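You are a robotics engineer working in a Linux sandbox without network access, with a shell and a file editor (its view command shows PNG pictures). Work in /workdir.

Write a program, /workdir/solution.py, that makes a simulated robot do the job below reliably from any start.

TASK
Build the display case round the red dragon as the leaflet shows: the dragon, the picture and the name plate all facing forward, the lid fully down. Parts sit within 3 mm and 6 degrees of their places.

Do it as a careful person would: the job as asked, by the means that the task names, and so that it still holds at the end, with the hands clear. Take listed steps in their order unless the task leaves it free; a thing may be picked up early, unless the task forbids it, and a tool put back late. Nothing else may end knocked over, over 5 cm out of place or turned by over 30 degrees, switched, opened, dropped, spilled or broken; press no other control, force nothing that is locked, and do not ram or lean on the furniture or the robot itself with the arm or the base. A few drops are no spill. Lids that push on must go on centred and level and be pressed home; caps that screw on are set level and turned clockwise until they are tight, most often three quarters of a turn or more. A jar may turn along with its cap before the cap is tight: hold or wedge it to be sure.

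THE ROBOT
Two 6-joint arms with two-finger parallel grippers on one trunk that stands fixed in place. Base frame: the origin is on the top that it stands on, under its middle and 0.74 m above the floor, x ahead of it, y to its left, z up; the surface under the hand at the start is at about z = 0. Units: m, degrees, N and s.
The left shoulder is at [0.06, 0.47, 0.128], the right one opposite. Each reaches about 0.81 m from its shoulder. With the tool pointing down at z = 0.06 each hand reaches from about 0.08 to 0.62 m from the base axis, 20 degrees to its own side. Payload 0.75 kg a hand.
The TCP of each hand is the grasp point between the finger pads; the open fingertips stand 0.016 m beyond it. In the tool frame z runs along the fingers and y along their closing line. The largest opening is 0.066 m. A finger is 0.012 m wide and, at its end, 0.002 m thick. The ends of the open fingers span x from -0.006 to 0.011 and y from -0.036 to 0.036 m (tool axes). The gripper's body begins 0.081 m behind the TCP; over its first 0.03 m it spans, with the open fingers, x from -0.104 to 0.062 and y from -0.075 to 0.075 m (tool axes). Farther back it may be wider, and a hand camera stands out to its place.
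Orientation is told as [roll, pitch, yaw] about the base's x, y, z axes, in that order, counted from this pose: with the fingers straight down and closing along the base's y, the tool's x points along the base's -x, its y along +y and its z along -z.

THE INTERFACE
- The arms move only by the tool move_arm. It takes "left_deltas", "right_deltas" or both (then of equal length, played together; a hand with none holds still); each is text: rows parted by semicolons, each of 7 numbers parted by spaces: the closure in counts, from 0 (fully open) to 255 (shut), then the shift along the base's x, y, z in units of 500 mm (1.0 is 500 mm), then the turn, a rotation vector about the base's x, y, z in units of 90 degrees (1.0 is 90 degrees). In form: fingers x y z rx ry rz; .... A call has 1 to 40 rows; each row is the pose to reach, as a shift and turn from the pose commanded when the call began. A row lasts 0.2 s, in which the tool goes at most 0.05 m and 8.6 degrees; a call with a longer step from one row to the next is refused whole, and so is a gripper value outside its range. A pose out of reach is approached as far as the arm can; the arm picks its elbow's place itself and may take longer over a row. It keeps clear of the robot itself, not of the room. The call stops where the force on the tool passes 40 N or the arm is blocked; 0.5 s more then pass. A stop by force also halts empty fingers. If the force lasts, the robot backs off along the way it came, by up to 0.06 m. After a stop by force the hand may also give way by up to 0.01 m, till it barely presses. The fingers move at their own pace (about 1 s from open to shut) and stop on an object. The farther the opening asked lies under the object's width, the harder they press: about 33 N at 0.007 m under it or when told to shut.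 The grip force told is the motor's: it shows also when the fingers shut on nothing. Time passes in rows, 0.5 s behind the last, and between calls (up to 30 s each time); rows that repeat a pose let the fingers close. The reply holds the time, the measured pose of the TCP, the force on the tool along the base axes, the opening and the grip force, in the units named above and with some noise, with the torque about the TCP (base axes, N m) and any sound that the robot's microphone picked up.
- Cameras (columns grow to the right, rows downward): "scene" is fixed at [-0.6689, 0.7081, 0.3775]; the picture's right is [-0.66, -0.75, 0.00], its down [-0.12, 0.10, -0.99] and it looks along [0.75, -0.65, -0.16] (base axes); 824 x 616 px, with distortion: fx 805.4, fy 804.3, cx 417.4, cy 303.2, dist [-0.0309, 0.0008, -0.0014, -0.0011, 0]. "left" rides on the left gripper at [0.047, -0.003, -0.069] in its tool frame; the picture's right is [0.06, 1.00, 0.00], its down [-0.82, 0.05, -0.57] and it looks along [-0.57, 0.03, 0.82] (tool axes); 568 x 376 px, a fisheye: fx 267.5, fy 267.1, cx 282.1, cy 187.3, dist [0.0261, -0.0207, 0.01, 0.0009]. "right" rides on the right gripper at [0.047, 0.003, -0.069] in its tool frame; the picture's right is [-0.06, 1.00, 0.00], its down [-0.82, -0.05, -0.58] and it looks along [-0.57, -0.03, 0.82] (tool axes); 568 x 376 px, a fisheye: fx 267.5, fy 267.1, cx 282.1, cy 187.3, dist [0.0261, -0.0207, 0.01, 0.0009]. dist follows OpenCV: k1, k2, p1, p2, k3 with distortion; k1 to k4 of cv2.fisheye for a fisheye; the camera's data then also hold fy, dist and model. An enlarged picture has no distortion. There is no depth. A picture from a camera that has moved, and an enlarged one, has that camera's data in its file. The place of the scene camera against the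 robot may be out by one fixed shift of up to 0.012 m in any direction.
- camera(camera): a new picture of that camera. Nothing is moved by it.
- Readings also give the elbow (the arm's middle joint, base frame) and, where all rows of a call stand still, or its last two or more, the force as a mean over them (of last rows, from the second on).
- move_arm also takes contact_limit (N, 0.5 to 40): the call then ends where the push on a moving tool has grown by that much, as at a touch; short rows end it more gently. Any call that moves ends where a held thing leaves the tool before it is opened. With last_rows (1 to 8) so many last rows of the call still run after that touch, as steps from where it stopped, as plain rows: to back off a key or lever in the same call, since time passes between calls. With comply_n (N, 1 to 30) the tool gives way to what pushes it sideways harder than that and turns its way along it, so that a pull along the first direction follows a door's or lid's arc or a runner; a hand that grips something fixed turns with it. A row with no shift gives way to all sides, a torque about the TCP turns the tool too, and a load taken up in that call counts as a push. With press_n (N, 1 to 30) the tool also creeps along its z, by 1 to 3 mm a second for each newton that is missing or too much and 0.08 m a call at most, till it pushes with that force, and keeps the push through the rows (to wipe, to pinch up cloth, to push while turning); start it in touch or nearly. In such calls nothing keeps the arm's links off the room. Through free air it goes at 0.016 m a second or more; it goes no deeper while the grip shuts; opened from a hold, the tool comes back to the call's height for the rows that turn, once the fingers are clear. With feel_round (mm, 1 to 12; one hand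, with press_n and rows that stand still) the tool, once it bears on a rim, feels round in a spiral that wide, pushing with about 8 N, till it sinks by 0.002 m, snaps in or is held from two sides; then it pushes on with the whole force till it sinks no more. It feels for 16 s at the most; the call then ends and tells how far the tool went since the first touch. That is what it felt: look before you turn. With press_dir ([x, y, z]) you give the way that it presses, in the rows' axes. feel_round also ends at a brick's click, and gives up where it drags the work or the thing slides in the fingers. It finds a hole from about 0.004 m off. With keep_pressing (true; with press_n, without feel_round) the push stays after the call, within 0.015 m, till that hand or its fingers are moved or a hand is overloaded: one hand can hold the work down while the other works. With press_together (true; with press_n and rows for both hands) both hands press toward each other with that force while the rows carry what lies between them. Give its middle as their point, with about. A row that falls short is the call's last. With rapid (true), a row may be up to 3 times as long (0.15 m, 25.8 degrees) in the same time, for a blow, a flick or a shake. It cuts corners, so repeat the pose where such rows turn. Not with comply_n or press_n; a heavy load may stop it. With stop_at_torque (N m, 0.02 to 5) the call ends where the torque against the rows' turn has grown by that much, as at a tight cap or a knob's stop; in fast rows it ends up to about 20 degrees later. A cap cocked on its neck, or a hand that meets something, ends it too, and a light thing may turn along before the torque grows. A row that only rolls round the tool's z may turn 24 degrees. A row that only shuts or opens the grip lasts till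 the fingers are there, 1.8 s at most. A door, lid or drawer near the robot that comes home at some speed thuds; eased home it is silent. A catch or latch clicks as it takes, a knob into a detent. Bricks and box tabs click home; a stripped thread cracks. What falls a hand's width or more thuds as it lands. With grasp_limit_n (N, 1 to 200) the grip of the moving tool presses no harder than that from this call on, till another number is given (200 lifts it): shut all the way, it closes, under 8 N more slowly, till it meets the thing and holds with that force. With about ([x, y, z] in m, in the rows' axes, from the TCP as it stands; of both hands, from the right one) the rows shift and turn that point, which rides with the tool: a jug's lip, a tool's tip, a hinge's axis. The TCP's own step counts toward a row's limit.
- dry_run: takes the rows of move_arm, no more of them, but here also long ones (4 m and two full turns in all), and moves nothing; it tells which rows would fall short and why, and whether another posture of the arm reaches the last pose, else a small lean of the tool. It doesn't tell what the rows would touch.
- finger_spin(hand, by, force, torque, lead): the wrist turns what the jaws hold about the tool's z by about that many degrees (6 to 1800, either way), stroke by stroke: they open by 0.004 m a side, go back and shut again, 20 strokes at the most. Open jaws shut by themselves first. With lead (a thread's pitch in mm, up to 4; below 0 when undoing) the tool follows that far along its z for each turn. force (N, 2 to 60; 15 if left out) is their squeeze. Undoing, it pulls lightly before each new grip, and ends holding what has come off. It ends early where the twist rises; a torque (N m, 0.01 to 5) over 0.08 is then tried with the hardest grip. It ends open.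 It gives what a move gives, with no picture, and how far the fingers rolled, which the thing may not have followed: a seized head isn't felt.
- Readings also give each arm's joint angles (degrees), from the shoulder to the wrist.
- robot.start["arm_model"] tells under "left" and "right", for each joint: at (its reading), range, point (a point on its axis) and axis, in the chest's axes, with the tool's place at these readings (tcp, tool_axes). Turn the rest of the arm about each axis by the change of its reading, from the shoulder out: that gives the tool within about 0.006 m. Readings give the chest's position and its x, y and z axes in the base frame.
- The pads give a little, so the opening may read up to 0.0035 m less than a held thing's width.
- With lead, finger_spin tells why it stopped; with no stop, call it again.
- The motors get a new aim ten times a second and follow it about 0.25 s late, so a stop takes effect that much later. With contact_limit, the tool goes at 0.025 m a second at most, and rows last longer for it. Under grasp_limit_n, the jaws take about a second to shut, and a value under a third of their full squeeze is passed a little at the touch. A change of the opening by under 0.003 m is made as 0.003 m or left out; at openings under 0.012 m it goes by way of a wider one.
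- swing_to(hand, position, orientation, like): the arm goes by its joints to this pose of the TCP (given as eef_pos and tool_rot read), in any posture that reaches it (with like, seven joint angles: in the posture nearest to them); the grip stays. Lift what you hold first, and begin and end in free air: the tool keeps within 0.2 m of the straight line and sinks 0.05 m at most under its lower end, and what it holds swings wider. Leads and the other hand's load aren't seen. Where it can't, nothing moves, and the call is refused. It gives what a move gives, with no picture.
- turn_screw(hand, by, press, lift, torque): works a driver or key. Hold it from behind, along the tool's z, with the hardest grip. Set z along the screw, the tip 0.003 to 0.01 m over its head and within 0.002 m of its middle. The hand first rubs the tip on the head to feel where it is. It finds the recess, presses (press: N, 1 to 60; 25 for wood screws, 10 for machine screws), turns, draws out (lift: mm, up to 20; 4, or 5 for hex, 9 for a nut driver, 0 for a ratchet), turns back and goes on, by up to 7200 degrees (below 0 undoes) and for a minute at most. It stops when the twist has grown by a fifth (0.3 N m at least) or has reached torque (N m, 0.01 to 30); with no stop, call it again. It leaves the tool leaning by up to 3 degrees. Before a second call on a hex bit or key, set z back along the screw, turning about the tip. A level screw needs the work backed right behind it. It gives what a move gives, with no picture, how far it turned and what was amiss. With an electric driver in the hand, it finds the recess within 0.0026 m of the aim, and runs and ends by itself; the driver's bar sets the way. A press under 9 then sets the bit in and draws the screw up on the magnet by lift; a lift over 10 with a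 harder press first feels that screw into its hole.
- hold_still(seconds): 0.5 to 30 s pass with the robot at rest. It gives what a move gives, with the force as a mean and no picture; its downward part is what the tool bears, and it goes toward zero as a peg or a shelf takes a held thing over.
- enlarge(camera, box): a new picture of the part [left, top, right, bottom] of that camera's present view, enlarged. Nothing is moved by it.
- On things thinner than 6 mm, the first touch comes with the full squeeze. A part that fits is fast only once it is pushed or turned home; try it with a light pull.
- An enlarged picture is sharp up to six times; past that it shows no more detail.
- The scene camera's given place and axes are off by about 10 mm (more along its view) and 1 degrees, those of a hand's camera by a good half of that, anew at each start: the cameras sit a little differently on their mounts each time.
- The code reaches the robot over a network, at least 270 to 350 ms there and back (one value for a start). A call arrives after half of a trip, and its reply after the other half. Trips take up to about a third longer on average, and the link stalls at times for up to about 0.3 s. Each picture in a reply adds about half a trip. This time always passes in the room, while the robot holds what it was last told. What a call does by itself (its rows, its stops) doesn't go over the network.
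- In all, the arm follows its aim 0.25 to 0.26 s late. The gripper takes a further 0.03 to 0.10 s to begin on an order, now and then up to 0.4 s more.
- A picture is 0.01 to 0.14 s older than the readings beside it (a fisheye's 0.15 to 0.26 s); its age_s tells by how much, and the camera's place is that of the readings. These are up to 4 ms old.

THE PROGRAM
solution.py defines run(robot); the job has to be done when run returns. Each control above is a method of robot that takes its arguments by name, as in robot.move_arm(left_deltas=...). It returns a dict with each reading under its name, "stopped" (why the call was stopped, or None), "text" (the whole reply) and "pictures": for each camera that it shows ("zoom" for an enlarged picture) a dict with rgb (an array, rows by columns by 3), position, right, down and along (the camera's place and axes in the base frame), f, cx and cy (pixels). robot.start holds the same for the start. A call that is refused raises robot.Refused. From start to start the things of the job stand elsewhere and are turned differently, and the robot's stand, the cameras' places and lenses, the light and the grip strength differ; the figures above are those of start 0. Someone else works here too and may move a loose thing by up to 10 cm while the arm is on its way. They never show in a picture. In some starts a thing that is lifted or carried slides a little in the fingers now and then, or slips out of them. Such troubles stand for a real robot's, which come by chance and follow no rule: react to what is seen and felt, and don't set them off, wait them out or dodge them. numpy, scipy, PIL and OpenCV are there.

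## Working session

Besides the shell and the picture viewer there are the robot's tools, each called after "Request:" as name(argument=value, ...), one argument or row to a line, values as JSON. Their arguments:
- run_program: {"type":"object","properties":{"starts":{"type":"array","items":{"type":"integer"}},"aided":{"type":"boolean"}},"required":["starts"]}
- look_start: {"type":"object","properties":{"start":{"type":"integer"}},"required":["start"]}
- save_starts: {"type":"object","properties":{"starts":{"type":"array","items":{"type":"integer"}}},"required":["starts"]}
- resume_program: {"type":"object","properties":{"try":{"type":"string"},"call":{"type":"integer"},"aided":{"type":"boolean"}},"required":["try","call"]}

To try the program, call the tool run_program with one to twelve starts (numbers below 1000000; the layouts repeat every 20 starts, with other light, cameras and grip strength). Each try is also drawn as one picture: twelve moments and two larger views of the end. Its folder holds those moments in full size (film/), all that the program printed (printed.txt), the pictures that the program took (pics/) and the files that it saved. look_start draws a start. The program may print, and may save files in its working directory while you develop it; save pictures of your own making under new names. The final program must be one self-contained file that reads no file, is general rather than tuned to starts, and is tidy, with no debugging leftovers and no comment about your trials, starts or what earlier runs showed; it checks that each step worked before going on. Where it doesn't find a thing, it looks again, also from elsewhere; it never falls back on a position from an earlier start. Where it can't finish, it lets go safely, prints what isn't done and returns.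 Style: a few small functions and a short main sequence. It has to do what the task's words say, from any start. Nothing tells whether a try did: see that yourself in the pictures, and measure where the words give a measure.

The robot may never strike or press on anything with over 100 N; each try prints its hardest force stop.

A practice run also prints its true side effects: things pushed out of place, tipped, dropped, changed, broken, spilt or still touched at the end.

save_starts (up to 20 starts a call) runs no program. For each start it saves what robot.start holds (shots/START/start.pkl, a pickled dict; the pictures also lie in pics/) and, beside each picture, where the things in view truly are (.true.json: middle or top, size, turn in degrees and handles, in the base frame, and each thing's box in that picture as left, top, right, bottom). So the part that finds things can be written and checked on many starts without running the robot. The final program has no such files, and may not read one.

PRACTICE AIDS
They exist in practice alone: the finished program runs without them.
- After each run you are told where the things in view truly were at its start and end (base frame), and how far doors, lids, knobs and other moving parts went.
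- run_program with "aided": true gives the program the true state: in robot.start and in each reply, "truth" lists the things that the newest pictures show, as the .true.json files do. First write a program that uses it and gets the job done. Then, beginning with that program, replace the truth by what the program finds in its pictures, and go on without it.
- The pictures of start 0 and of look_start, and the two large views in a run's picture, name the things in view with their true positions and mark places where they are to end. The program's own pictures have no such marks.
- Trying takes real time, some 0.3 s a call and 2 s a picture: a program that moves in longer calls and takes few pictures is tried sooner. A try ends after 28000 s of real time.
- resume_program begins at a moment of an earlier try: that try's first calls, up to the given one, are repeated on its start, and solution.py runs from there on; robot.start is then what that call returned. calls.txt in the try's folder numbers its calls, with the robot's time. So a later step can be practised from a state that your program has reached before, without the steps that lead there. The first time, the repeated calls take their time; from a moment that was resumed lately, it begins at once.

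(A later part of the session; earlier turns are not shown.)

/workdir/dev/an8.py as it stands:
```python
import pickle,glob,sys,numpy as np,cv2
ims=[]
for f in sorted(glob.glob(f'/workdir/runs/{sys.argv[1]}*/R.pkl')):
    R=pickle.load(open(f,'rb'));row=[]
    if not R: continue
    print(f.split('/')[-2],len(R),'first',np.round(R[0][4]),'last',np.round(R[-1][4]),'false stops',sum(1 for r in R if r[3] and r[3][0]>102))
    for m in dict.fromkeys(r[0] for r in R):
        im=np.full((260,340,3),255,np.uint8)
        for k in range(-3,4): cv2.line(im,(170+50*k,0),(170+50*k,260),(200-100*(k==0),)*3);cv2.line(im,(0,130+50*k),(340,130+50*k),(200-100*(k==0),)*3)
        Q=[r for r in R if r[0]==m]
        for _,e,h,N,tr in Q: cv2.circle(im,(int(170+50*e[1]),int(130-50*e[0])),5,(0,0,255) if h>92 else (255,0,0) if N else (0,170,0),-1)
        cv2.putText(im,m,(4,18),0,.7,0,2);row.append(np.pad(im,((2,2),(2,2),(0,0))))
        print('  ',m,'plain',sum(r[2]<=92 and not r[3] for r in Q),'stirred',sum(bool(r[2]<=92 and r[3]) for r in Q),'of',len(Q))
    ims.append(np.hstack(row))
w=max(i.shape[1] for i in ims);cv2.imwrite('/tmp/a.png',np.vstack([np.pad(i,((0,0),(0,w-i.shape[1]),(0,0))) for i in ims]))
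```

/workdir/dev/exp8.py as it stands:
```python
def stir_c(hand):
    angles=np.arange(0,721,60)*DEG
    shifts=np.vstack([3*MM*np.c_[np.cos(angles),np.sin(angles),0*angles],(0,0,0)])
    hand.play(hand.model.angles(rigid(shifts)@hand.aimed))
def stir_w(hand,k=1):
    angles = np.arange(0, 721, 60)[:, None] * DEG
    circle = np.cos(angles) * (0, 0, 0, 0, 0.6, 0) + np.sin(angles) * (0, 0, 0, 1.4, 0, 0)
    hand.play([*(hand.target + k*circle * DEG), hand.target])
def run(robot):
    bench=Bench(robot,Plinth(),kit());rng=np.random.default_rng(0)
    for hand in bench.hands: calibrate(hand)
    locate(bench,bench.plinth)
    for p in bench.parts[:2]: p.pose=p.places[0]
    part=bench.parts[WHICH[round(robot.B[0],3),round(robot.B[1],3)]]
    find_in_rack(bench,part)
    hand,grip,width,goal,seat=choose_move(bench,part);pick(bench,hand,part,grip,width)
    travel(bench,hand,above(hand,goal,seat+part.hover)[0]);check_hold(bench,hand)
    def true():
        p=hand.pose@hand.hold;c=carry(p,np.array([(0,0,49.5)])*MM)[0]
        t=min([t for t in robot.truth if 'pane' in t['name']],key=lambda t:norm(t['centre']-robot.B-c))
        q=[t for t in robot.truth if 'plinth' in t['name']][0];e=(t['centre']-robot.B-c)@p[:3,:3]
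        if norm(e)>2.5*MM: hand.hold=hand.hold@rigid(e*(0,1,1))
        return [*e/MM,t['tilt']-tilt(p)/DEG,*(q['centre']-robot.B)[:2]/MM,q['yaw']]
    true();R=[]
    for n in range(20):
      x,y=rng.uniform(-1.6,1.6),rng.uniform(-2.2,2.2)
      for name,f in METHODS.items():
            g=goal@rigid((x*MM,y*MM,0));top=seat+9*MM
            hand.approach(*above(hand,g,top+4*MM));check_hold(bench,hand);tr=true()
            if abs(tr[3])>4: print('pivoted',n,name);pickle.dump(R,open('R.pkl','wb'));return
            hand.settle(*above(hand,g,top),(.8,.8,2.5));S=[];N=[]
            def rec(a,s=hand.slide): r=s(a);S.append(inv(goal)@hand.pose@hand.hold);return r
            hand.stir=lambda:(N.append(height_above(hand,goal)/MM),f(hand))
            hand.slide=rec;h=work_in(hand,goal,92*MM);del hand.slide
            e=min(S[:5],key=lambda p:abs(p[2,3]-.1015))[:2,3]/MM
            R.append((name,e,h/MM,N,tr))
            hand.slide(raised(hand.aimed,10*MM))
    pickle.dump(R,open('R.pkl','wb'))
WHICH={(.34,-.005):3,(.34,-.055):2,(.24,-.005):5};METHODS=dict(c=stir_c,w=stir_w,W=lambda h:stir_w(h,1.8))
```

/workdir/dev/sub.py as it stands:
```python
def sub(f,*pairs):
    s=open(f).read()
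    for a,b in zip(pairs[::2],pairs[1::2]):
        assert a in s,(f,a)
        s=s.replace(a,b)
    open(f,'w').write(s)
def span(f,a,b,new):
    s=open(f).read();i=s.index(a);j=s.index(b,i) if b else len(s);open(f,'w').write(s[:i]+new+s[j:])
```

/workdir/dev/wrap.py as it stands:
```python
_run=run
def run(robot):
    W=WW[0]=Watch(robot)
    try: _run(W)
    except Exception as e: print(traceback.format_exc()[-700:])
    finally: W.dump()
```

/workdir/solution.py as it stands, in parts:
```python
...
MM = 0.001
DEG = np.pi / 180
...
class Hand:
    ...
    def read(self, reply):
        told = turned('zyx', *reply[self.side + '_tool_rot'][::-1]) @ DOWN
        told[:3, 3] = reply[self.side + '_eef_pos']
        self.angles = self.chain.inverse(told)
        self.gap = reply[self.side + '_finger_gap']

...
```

```bash
cd /workdir; cat > /tmp/e.py <<'E'
exec(open('/workdir/dev/sub.py').read())
sub('/workdir/dev/exp8.py',"def stir_c(hand):\n    angles=np.arange(0,721,60)*DEG","def stir_c(hand,r,step=60,end=361):\n    angles=np.arange(0,end,step)*DEG","[3*MM*np.c_","[r*MM*np.c_",
"x,y=rng.uniform(-1.6,1.6),rng.uniform(-2.2,2.2)","x,y=rng.uniform(-1.2,1.2),rng.uniform(0,1.6)*(-1)**n","range(20)","range(16)",
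"dict(c=stir_c,w=stir_w,W=lambda h:stir_w(h,1.8))","dict(c2=lambda h:stir_c(h,2),c35=lambda h:stir_c(h,3.5),fast=lambda h:stir_c(h,3,90,631))")
E
python3 /tmp/e.py; cat src/*.py dev/watch.py dev/hooks.py dev/exp8.py dev/wrap.py > solution.py
```

```text
(no output)
```

Request:
run_program(
  starts=[203,204,218],
  aided=true,
)

```text
start 203: the program ran to its end; ended at 960 s after 684 calls; force stops 0; side effects: case pane0 is still touched; picture: runs/051_start203/film.png
truly, at the start (base frame, m): dragon figurine middle [0.203, -0.027, 0.049], turned 2.0 degrees; name plate middle [0.254, -0.161, 0.02], turned -117.0 degrees; backdrop panel middle [0.429, 0.18, 0.058], turned -90.0 degrees; acrylic pane middle [0.369, 0.18, 0.058], turned -90.0 degrees; acrylic pane middle [0.309, 0.18, 0.058], turned -90.0 degrees; acrylic pane middle [0.249, 0.18, 0.058], turned -90.0 degrees; case lid middle [0.395, -0.19, 0.025], turned -90.0 degrees; case plinth middle [0.336, -0.005, 0.073], turned -90.0 degrees; work board middle [0.34, -0.005, 0.016], turned -90.0 degrees; display case leaflet middle [0.6, -0.005, 0.133], turned -90.0 degrees
truly, at the end (base frame, m): dragon figurine middle [0.203, -0.027, 0.049], turned 2.0 degrees; name plate middle [0.254, -0.161, 0.02], turned -117.0 degrees; backdrop panel middle [0.429, 0.18, 0.058], turned -90.0 degrees; acrylic pane middle [0.352, 0.043, 0.199], turned 0.0 degrees; acrylic pane middle [0.309, 0.18, 0.058], turned -90.0 degrees; acrylic pane middle [0.249, 0.18, 0.058], turned -90.0 degrees; case lid middle [0.395, -0.19, 0.025], turned -90.0 degrees; case plinth middle [0.336, -0.005, 0.073], turned -90.0 degrees; work board middle [0.34, -0.005, 0.016], turned -90.0 degrees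; display case leaflet middle [0.6, -0.005, 0.133], turned -90.0 degrees

start 204: the program ran to its end; ended at 1043 s after 746 calls; force stops 0; side effects: case back is still touched; picture: runs/051_start204/film.png
truly, at the start (base frame, m): dragon figurine middle [0.208, -0.172, 0.049], turned 117.0 degrees; name plate middle [0.258, -0.205, 0.02], turned -81.0 degrees; backdrop panel middle [0.429, 0.13, 0.058], turned -90.0 degrees; acrylic pane middle [0.369, 0.13, 0.058], turned -90.0 degrees; acrylic pane middle [0.309, 0.13, 0.058], turned -90.0 degrees; acrylic pane middle [0.249, 0.13, 0.058], turned -90.0 degrees; case lid middle [0.381, -0.267, 0.025], turned -171.0 degrees; case plinth middle [0.336, -0.055, 0.073], turned -90.0 degrees; work board middle [0.34, -0.055, 0.016], turned -90.0 degrees; display case leaflet middle [0.6, -0.058, 0.133], turned -90.0 degrees
truly, at the end (base frame, m): dragon figurine middle [0.208, -0.173, 0.049], turned 117.0 degrees; name plate middle [0.258, -0.205, 0.02], turned -81.0 degrees; backdrop panel middle [0.4, -0.056, 0.198], turned -90.0 degrees; acrylic pane middle [0.369, 0.13, 0.058], turned -90.0 degrees; acrylic pane middle [0.309, 0.13, 0.058], turned -90.0 degrees; acrylic pane middle [0.249, 0.13, 0.058], turned -90.0 degrees; case lid middle [0.381, -0.267, 0.025], turned -172.0 degrees; case plinth middle [0.336, -0.055, 0.073], turned -90.0 degrees; work board middle [0.34, -0.055, 0.016], turned -90.0 degrees; display case leaflet middle [0.6, -0.058, 0.133], turned -90.0 degrees

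start 218: the program ran to its end; ended at 800 s after 657 calls; force stops 0; side effects: case pane2 is still touched; picture: runs/051_start218/film.png
truly, at the start (base frame, m): dragon figurine middle [0.145, -0.146, 0.049], turned 178.0 degrees; name plate middle [0.116, -0.076, 0.02], turned -38.0 degrees; backdrop panel middle [0.329, 0.18, 0.058], turned -90.0 degrees; acrylic pane middle [0.269, 0.18, 0.058], turned -90.0 degrees; acrylic pane middle [0.209, 0.18, 0.058], turned -90.0 degrees; acrylic pane middle [0.149, 0.18, 0.058], turned -90.0 degrees; case lid middle [0.315, -0.211, 0.025], turned 77.0 degrees; case plinth middle [0.236, -0.005, 0.073], turned -90.0 degrees; display case leaflet middle [0.5, -0.005, 0.133], turned -90.0 degrees; work board middle [0.24, -0.005, 0.016], turned -90.0 degrees
truly, at the end (base frame, m): dragon figurine middle [0.145, -0.146, 0.049], turned 178.0 degrees; name plate middle [0.116, -0.076, 0.02], turned -38.0 degrees; backdrop panel middle [0.329, 0.18, 0.058], turned -90.0 degrees; acrylic pane middle [0.269, 0.18, 0.058], turned -90.0 degrees; acrylic pane middle [0.209, 0.18, 0.058], turned -90.0 degrees; acrylic pane middle [0.249, -0.055, 0.187], turned -180.0 degrees; case lid middle [0.315, -0.211, 0.025], turned 76.0 degrees; case plinth middle [0.236, -0.005, 0.073], turned -90.0 degrees; work board middle [0.24, -0.005, 0.016], turned -90.0 degrees; display case leaflet middle [0.5, -0.005, 0.133], turned -90.0 degrees
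```

```bash
cd /workdir; cp bak/final_B.py solution.py; python3 dev/an8.py 051
```

```text
051_start203 48 first [ -0.  -0.  -1.   0.  -4.   0. -90.] last [ -0.   0.  -4.   1.  -4.   0. -90.] false stops 4
   c2 plain 4 stirred 2 of 16
   c35 plain 1 stirred 7 of 16
   fast plain 6 stirred 1 of 16
051_start204 48 first [ -0.  -0.  -1.   0.  -4.   0. -90.] last [  1.  -1.   0.   1.  -4.   0. -90.] false stops 6
   c2 plain 4 stirred 1 of 16
   c35 plain 4 stirred 4 of 16
   fast plain 4 stirred 4 of 16
051_start218 48 first [ -0.  -1.  -0.   0.  -4.   0. -90.] last [  0.   0.  -0.  -0.  -4.   0. -90.] false stops 1
   c2 plain 14 stirred 1 of 16
   c35 plain 14 stirred 2 of 16
   fast plain 14 stirred 0 of 16
```

View /tmp/a.png

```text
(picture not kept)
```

```bash
cd /workdir; ls; wc -l src/*.py; cat src/e_arm.py
```

```text
bak
dev
pics
runs
shots
solution.py
src
start0
   79 src/a_head.py
   50 src/b_world.py
  150 src/c_view.py
  140 src/d_fit.py
  258 src/e_arm.py
  151 src/f_plan.py
  127 src/g_parts.py
  186 src/h_find.py
   72 src/i_grasp.py
  183 src/j_handle.py
   65 src/k_main.py
 1461 total
# ---------------------------------------------------------------- the arms

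JOINTS = [0, 1, 3, 4, 5, 6]
FRICTION = np.array([0.22, 0.55, 0.5, 0.07, 0.14, 0.28]) * DEG
SAG = np.array([0, 3.2, 1.7, 7, 3, 0]) * DEG
FULL_GAP, LET_GO = 66 * MM, 12 * MM


class Chain:
    """Kinematics of one arm in the robot's base frame; joint angles may be stacked."""

    def __init__(self, model, chest):
        self.points = np.array(model['point'])[JOINTS] + chest
        self.axes = unit(np.array(model['axis'])[JOINTS])
        self.limits = np.radians(model['range'])[JOINTS]
        self.tool = rigid(np.add(model['tcp'], chest),
                          Rotation.from_matrix(np.transpose(model['tool_axes'])).as_rotvec())
        links = self.links(-np.radians(model['at'])[JOINTS])
        self.points = carry(links, self.points[:, None])[:, 0]
        self.axes = np.einsum('nij,nj->ni', links[:, :3, :3], self.axes)
        self.tool = links[-1] @ self.tool

    def links(self, angles):
        moves = rigid(self.points, angles[..., None] * self.axes) @ rigid(-self.points)
        for k in range(1, 6):
            moves[..., k, :, :] = moves[..., k - 1, :, :] @ moves[..., k, :, :]
        return moves

    def forward(self, angles):
        return self.links(angles)[..., -1, :, :] @ self.tool

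    def levers(self, angles):
        """The lever arm of the hand's weight about each joint."""
        links = self.links(angles)
        weight = carry(links[..., -1, :, :] @ self.tool, np.array([[0, 0, -0.12]]))
        axes = np.einsum('...nij,nj->...ni', links[..., :3, :3], self.axes)
        return np.cross(weight - carry(links, self.points[:, None])[..., 0, :], axes)[..., 2]

    def inverse(self, poses):
        """Joint angles, elbow up; a pose out of reach gets an elbow angle beyond its limit."""
        def angle(k, old, new):
            axis = self.axes[k]
            return np.arctan2(np.cross(old, new) @ axis, (old * new).sum(-1) - (old @ axis) * (new @ axis))

        def wrist_now():
            return carry(self.links(angles)[..., 2, :, :], self.points[4:5])[..., 0, :] - self.points[1]

        moves = poses @ inv(self.tool)
        wrist = carry(moves, self.points[4:5])[..., 0, :] - self.points[1]
        upper, fore = self.points[2] - self.points[1], self.points[4] - self.points[2]
        cosine = ((wrist ** 2).sum(-1) - upper @ upper - fore @ fore) / (2 * norm(upper) * norm(fore))
        angles = np.zeros(poses.shape[:-2] + (6,))
        angles[..., 2] = np.arccos(np.clip(cosine, -1, 1)) - angle(2, upper, fore)
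        ahead = np.cross(self.axes[1], (0, 0, 1))
        in_plane = ahead * norm(wrist[..., :2], axis=-1, keepdims=True) + wrist * (0, 0, 1)
        angles[..., 1] = angle(1, wrist_now(), in_plane)
        angles[..., 0] = angle(0, ahead, wrist)
        rest = (inv(self.links(angles)[..., 2, :, :]) @ moves)[..., :3, :3]
        roll = self.axes[3] * np.sign(self.axes[3] @ self.axes[5])
        angles[..., 4] = np.arccos(np.clip(rest @ self.axes[5] @ roll, -1, 1))
        angles[..., 3] = angle(3, np.cross(self.axes[4], self.axes[5]), rest @ self.axes[5])
        rest = (inv(self.links(angles)[..., 4, :, :]) @ moves)[..., :3, :3]
        angles[..., 5] = angle(5, self.axes[4], rest @ self.axes[4])
        return angles

    def slack(self, angles):
        """How far the joints are from their limits, a straight elbow and a straight wrist."""
        low = np.maximum(self.limits[:, 0], np.radians([-175, -104, 30, -120, 12, -175]))
        return np.minimum(angles - low, self.limits[:, 1] - angles).min(-1) - 3 * DEG


class Calibration:
    """Where a hand truly is: errors of the base, the joints' zeros, their flex and the gripper's seat."""
    SPREAD = np.r_[[30 * MM] * 3, [1 * DEG] * 3, [3 * DEG] * 6, [1.5 * DEG] * 6, [0.7 * MM] * 3, [0.3 * DEG] * 3]

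    def __init__(self, chain):
        self.chain, self.base, self.errors, self.fixes = chain, np.eye(4), np.zeros(24), []

    def ends(self, errors):
        return self.base @ rigid(errors[:3], errors[3:6]), rigid(errors[18:21], errors[21:])

    def tool(self, angles, errors=None):
        errors = self.errors if errors is None else errors
        stand, seat = self.ends(errors)
        return stand @ self.chain.forward(angles + errors[6:12] + errors[12:18] * self.chain.levers(angles)) @ seat

    def angles(self, poses):
        stand, seat = self.ends(self.errors)
        bent = self.chain.inverse(inv(stand) @ poses @ inv(seat))
        return bent - self.errors[6:12] - self.errors[12:18] * self.chain.levers(bent - self.errors[6:12])

    def add(self, angles, eye, camera, information):
        """Refit to one more located camera pose; fixes from like postures count most."""
        self.fixes.append((angles, camera, inv(information.T @ information)))
        postures, cameras, spreads = map(np.array, zip(*self.fixes))
        distance = 0.1 + np.minimum(norm(postures - angles, axis=1) * 3, 1)
        distance[:-1] += 0.2
        spreads = spreads + distance[:, None, None] ** 2 * np.diag(np.repeat([0.4 * MM, 0.1 * DEG], 3) ** 2)
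        whiten = inv(np.linalg.cholesky(spreads))

        def misfit(errors):
            miss = offset(self.tool(postures, errors) @ eye, cameras)
            return np.r_[(whiten @ miss[..., None]).ravel(), errors / self.SPREAD]

        for _ in range(3):
            now = misfit(self.errors)
            slopes = np.array([misfit(self.errors + step) - now for step in np.eye(24) * 1e-5]).T / 1e-5
            self.errors = self.errors - np.linalg.lstsq(slopes, now, rcond=None)[0]


class Hand:
    """One arm with its gripper and camera, steered by true poses in the mat's frame."""

    def __init__(self, robot, side):
        self.robot, self.side = robot, side
        self.chain = Chain(robot.start['arm_model'][side], np.array(robot.start['chest position']))
        self.read(robot.start)
        at_start = self.chain.forward(np.radians(robot.start['arm_model'][side]['at'])[JOINTS])
        self.model = Calibration(self.chain)
        self.lens = robot.start['pictures'][side]
        self.eye = self.told_eye = inv(at_start) @ camera_pose(self.lens)
        self.opening, self.load, self.hold = FULL_GAP, None, None
        self.forget_command()

    def read(self, reply):
        told = turned('zyx', *reply[self.side + '_tool_rot'][::-1]) @ DOWN
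        told[:3, 3] = reply[self.side + '_eef_pos']
        self.angles = self.chain.inverse(told)
        self.gap = reply[self.side + '_finger_gap']

    def forget_command(self):
        self.drift, self.target = np.zeros(6), self.angles
        self.command = self.aim(self.angles)

    def aim(self, angles):
        """The pose to command so that the soft, sticking joints come to rest at these angles."""
        return self.chain.forward(angles + FRICTION * self.drift - SAG * self.chain.levers(angles))

    @property
    def pose(self):
        return self.model.tool(self.angles)

    @property
    def aimed(self):
        return self.model.tool(self.target)

    @property
    def shoulder(self):
        return carry(self.model.base, self.chain.points)[1]

    def balls(self):
        own = hand_balls(max(self.gap, self.opening))
        return own if self.load is None else np.vstack([own, self.load.balls(self.hold)])

    def call(self, control, **arguments):
        try:
            return getattr(self.robot, control)(**arguments)
        except self.robot.Refused as refusal:
            raise Failed(f'{control} was refused: {refusal}') from refusal

    def send(self, aims, **options):
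        closure = 255 * (1 - self.opening / FULL_GAP)
        for some in np.split(np.array(aims), range(40, len(aims), 40)):
            rows = offset(some, self.command) / np.repeat([0.5, 90 * DEG], 3)
            text = '; '.join(' '.join([f'{closure:.0f}'] + [f'{value:.6f}' for value in row]) for row in rows)
            reply = self.call('move_arm', **{self.side + '_deltas': text}, **options)
            self.read(reply)
            self.command = some[-1]
            if reply['stopped']:
                self.forget_command()
                raise Failed(f'the {self.side} arm was stopped: {reply["stopped"]}')

    def play(self, path):
        """Move through joint angles, one row each; gives the miss at the end. A hindered arm goes back."""
        aims = [self.command]
        for angles in path:
            self.drift, self.target = np.clip(self.drift + (angles - self.target) / (0.05 * DEG), -1, 1), angles
            aims.append(self.aim(angles))
        self.send(aims[1:])
        miss = offset(self.pose, self.aimed)
        if norm(miss[:3]) > 20 * MM:
            self.send(aims[::-1])
            self.forget_command()
            raise Failed(f'the {self.side} arm fell short')
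        return miss

    def fingers(self, opening, force=200):
        self.opening = opening
        self.send([self.command], grasp_limit_n=force)

    def between(self, start, end, step):
        """Joint angles from start to end, in steps that move the tool no farther than given."""
        shares = np.linspace(0, 1, 9)[:, None]
        poses = self.chain.forward(start + shares * (end - start))
        moves = offset(poses[1:], poses[:-1]) * 8
        count = int(max(norm(moves[:, :3], axis=1).max() / step, norm(moves[:, 3:], axis=1).max() / (6.5 * DEG))) + 1
        return list(np.linspace(start, end, count + 1)[1:])

    def slide(self, goal):
        """Move along a straight line; gives the miss at the end."""
        move = offset(goal, self.aimed)
        count = int(max(norm(move[:3]) / (8 * MM), norm(move[3:]) / (6 * DEG))) + 1
        path = self.model.angles(nudged(self.aimed, np.linspace(0, move, count + 1)[1:]))
        if self.chain.slack(path).min() < -2.5 * DEG:
            raise Failed(f'the {self.side} arm cannot reach that far')
        return self.play(path)

    def approach(self, goal, lead):
        """Come to a goal close by as from a lead pose, with every joint moving, so that its friction is known."""
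        end = self.model.angles(goal)
        heading = end - self.model.angles(lead)
        start = end - np.sign(heading) * np.maximum(abs(heading), 0.15 * DEG + 0.8 * FRICTION)
        return self.play([*self.between(self.target, start, 15 * MM), *np.linspace(start, end, 4)])

    def settle(self, goal, lead, tolerance):
        """Come to a goal, making up for each miss, until it is within a slowly growing tolerance (mm).

        A hand that stays too high in spite of that bears on something, and is pressed no further.
        """
        high = 0
        for attempt in range(6):
            self.approach(nudged(goal, offset(lead, goal) / 3), lead)
            miss = self.slide(goal)
            if miss[2] > 0.85 * high > 2 * MM:
                return
            high = miss[2]
            self.command = nudged(self.command, miss * min(0.45 + norm(miss[:3]) / (10 * MM), 0.8))
            if norm(miss[:3] / MM / tolerance) < 1.25 ** attempt:
                return

    def stir(self):
        """Circle the fingertips a little from the wrist, which is soft, while the arm keeps its push."""
        angles = np.arange(0, 721, 60)[:, None] * DEG
        circle = np.cos(angles) * (0, 0, 0, 0, 0.6, 0) + np.sin(angles) * (0, 0, 0, 1.4, 0, 0)
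        self.play([*(self.target + circle * DEG), self.target])

    def look(self, box=NEAR_VIEW):
        picture = self.call('enlarge', camera=self.side, box=[int(edge) for edge in box])['pictures']['zoom']
        self.angles = self.chain.inverse(camera_pose(picture) @ inv(self.told_eye))
        return View(picture, self.pose @ self.eye, [(finger_pair(FINGER_BULK, self.gap), self.pose)])

    def look_at(self, point, radius):
        """An enlarged view of a ball round a point."""
        x, y, z = carry(inv(self.pose @ self.eye), point[None])[0]
        middle = unit(np.array([x, y])) * np.arctan2(np.hypot(x, y), z) * self.lens['f']
        half = np.clip(self.lens['f'] * radius / norm((x, y, z)), 45, 140) * np.array([1, 0.66])
        middle = np.clip(middle + (self.lens['cx'], self.lens['cy']), half, self.lens['rgb'].shape[1::-1] - half)
        return self.look((*(middle - half), *(middle + half)))

    def fix(self, box=NEAR_VIEW):
        """Look, and calibrate on the mat's grid if it shows."""
        view, doubt = self.look(box), (2.5 if len(self.model.fixes) > 2 else 8.75) * DEG
        with contextlib.suppress(Failed, np.linalg.LinAlgError):
            self.model.add(self.angles, self.eye, *locate_camera(view, doubt))
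            view.pose = self.pose @ self.eye
        return view
```

```bash
cd /workdir; cat src/j_handle.py src/k_main.py
```

```text
# ---------------------------------------------------------------- picking and placing

def look_again(bench, hand, part):
    """Calibrate where the hand stands, and make sure that the part is still where it was."""
    view, hiders = hand.fix(part.view), bench.hiders(part)
    if part.colour:
        if fit(part.shape, part.pose, [view], FINE, spread(1.5, 2), hiders)[1] < GOOD_MATCH:
            raise Failed(f'the {part.name} is no longer where it was')
        part.pose = fit(part.shape, part.pose, [*part.views, view], FINE, spread(1.5, 2), hiders)[0]


def fit_load(bench, hand, view):
    """The pose and match of the part in the fingers; the farther it seems to have slid, the better it must match."""
    shape, tips, held = hand.load.shape, hand.pose @ rigid(TIP), hand.pose @ hand.hold
    known = [spread((3, 0.3, 3), (1, 5, 1), hand.pose), bench.hiders(hand.load)]
    slid = [raised(tips @ turned('y', swing) @ inv(tips) @ held, -slip * MM)
            for slip in (0, 3.5, 7, 10.5, 14) for swing in (-12, 0, 12)]

    def credit(found):
        move = offset(found[0], held)
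        return found[1] - 0.015 * min(norm(move[:3]) / MM + norm(move[3:]) / DEG, 10)

    return max([best_fit(shape, guesses, [view], reaches, *known)
                for guesses in ([held], slid) for reaches in (CLOSE, FINE)], key=credit)


def check_hold(bench, hand, strict=True):
    """Calibrate where the hand stands, and see whether its load has slid or swung in the fingers."""
    part = hand.load
    if hand.gap < 0.8 * MM:
        hand.load = None
        raise Failed(f'the {part.name} is not in the fingers')
    view = hand.fix(part.view)
    if part.colour:
        pose, match = fit_load(bench, hand, view)
        if match > GOOD_MATCH:
            hand.hold = inv(hand.pose) @ pose
        elif strict:
            raise Failed(f'the {part.name} sits askew in the fingers')
    return view


def pick(bench, hand, part, grip, width):
    park(bench, bench.other(hand))
    hand.opening = opening_for(width)
    travel(bench, hand, backed(part.pose @ grip, 2 * part.hover))
    look_again(bench, hand, part)
    for step in (backed(grip, part.hover), grip):
        hand.settle(part.pose @ step, backed(part.pose @ step, 23 * MM), 1.4)
        look_again(bench, hand, part)
    hand.fingers(0)
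    # The fingers centre the part and square it to themselves; the rest of the miss stays.
    tips = rigid(TIP)
    miss = offset(inv(hand.pose) @ part.pose @ grip @ tips, tips) * (1, 0, 1, 0, 1, 0)
    hand.load, hand.hold = part, nudged(tips, miss) @ inv(grip @ tips)
    hand.slide(raised(hand.aimed, part.stand + part.hover))
    check_hold(bench, hand)


def track_plinth(bench, hand, view):
    """Refit the plinth beside the held part, in one picture; gives the move since it was last seen."""
    plinth, before = bench.plinth, bench.plinth.pose
    hiders = [(hand.load.shape, hand.pose @ hand.hold), *bench.hiders(plinth, hand.load)]
    pose, match = fit(plinth.shape, before, [view], CLOSE, FLAT, hiders)
    if match > GOOD_MATCH:
        plinth.pose = pose
    return plinth.pose @ inv(before)


def height_above(hand, goal):
    return (hand.pose @ hand.hold - goal)[2, 3]


def above(hand, goal, height):
    """The tool's pose with its load at a height above a goal, and a pose from which it comes down to that."""
    return raised(goal, height) @ inv(hand.hold), raised(goal, height + 12 * MM) @ inv(hand.hold)


def lower(hand, goal, bottom, step):
    """Lower the load step by step to a height above a goal, or until it bears on something; gives its height."""
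    misses = [offset(hand.pose, hand.aimed)]
    while height_above(hand, goal) > bottom and misses[-1][2] < 11 * MM:
        misses.append(hand.slide(raised(hand.aimed, -step)))
        lag = misses[-1] - misses
        held_up = lag[-3:, 2].max() > 1.2 * step or lag[-6:, 2].max() > 1.9 * step
        if (held_up and len(misses) > 2 and misses[-1][2] > 2 * MM) or norm(lag[0, :2]) > 8 * MM:
            break
    return height_above(hand, goal)


def work_in(hand, goal, bottom):
    """Lower the load, stirring it where it sticks on the bevel of a mouth; gives its height."""
    while (height := lower(hand, goal, bottom, 2.7 * MM)) > bottom:
        hand.stir()
        if height_above(hand, goal) > height - 1.5 * MM:
            break
    return height


def enter(bench, hand, goal, seat):
    """Feel for the mouth of a seat, touch by touch, until the load goes in.

    A pane can't be seen in the fingers: how far it has slid is felt, and if it is off, it has most likely swung.
    """
    part, inside = hand.load, max(0.9 * seat - 4 * MM, 0.42 * seat)
    touches = [seat, seat, seat if part.colour else lower(hand, goal, seat + 6 * MM, 2.7 * MM) - 3 * MM]
    for x, y in np.array(part.search) * MM:
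        shift = rigid((x, y, 0), (0 if part.colour else y / part.seat, 0, 0))
        top = seat + 5 * MM if part.colour else min(max(touches) + 9 * MM, seat + part.hover)
        hand.approach(*above(hand, goal @ shift, top + 4 * MM))
        view = check_hold(bench, hand)
        if isinstance(part, (Dragon, Plate)):
            goal = track_plinth(bench, hand, view) @ goal
        hand.settle(*above(hand, goal @ shift, top), (0.55, 0.55, 2.5))
        touches.append(work_in(hand, goal, inside))
        if touches[-1] <= inside or (not part.colour and touches[-1] < sorted(touches)[-2] - 9 * MM):
            return
    if not part.colour:
        hand.hold = hand.hold @ rigid((0, 0, seat - sorted(touches)[-2]))
    raise Failed(f'the {part.name} does not go in')


def headroom(bench, hand, goal, margin):
    """The least height of the load above a goal at which the hand, shut or letting go, keeps off everything."""
    heights = np.arange(0, hand.load.hover, MM)
    balls = np.vstack([hand_balls(hand.gap), hand_balls(min(hand.gap + LET_GO, FULL_GAP))])
    room = clearance(rigid(np.outer(heights, (0, 0, 1))) @ goal @ inv(hand.hold), balls,
                     bench.ground() + bench.blocks(hand, hand.load))
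    return (heights + MM)[room < margin].max(initial=0)


def run_down(bench, hand, goal):
    """Lower a pane down its groove as far as the hand can go; where it binds, a light grip lets it turn straight."""
    step, least = 6 * MM, headroom(bench, hand, goal, 1 * MM)
    bottom = least + step if least else 0.3 * MM
    if lower(hand, goal, bottom, step) > max(bottom, 15 * MM):
        hand.fingers(0, force=5)
        if lower(hand, goal, bottom, step) > hand.load.hover:
            hand.fingers(0)
            raise Failed(f'the {hand.load.name} jams')


def set_down(bench, hand, goal):
    """Lower the load until it just touches; pressing on it would tip it over."""
    check_hold(bench, hand, strict=False)
    height = lower(hand, goal, 4 * MM, 3.5 * MM)
    hand.slide(raised(hand.aimed, -min(height, 4 * MM)))


def insert(bench, hand, goal, seat):
    enter(bench, hand, goal, seat)
    if isinstance(hand.load, Pane):
        run_down(bench, hand, goal)
    else:
        lower(hand, goal, 0.3 * MM, 3.5 * MM)


def put(bench, hand, goal, seat):
    """Set the load down, into a seat of this depth; if that fails, draw it straight out again."""
    part, clear = hand.load, above(hand, goal, seat + hand.load.hover)[0]
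    travel(bench, hand, clear)
    check_hold(bench, hand, strict=seat > 0)
    if part.colour and headroom(bench, hand, goal, -3 * MM):
        raise Failed(f'the {part.name} has swung too far in the fingers')
    try:
        hand.settle(*above(hand, goal, seat + part.hover - 4 * MM), 2)
        if seat:
            insert(bench, hand, goal, seat)
        else:
            set_down(bench, hand, goal)
    except Failed:
        hand.slide(clear)
        raise
    part.pose = goal
    release(hand, part)


def release(hand, part):
    hand.load = None
    hand.fingers(min(hand.gap + LET_GO, FULL_GAP))
    hand.slide(backed(hand.aimed, 2 * part.hover))


# ---------------------------------------------------------------- the job

def let_go(bench, part):
    """Empty the hands: a held part goes back to where it was taken from, or else down onto what is under it."""
    for hand in bench.hands:
        if hand.load is not None:
            with contextlib.suppress(Failed):
                check_hold(bench, hand, strict=False)
                put(bench, hand, part.pose, part.stand)
        if hand.load is not None:
            with contextlib.suppress(Failed):
                lower(hand, part.pose, 0, 3.5 * MM)
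        if hand.opening == 0:
            with contextlib.suppress(Failed):
                release(hand, part)


def install(bench, part):
    """Move a part, by way of stopovers if need be, until it is found to be in its place."""
    troubles = []
    for _ in range(20):
        try:
            if isinstance(part, Pane):
                find_in_rack(bench, part)
            hand, grip, width, goal, seat = choose_move(bench, part)
            pick(bench, hand, part, grip, width)
            put(bench, hand, goal, seat)
        except Failed as trouble:
            let_go(bench, part)
            troubles.append(str(trouble))
            if troubles.count(str(trouble)) > 4:
                raise
            print(f'Trying again: {trouble}.')
        if part.colour:
            locate(bench, part)
        if not isinstance(part, Lid):
            follow_plinth(bench)
        if part.sits_on(bench.plinth):
            return
    raise Failed(f'the {part.name} would not go into its place')


def survey(bench):
    for hand in bench.hands:
        calibrate(hand)
    find_panes(bench)
    for thing in (bench.plinth, *bench.parts):
        if thing.colour:
            locate(bench, thing)


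def run(robot):
    bench = Bench(robot, Plinth(), kit())
    left = list(bench.parts)
    try:
        survey(bench)
        for part in bench.parts:
            install(bench, part)
            left.remove(part)
        print('The display case is built.')
    except Failed as trouble:
        print(f'Stopped: {trouble}. Not in place: {", ".join(part.name for part in left)}.')
    for hand in bench.hands:
        with contextlib.suppress(Failed):
            park(bench, hand)
```

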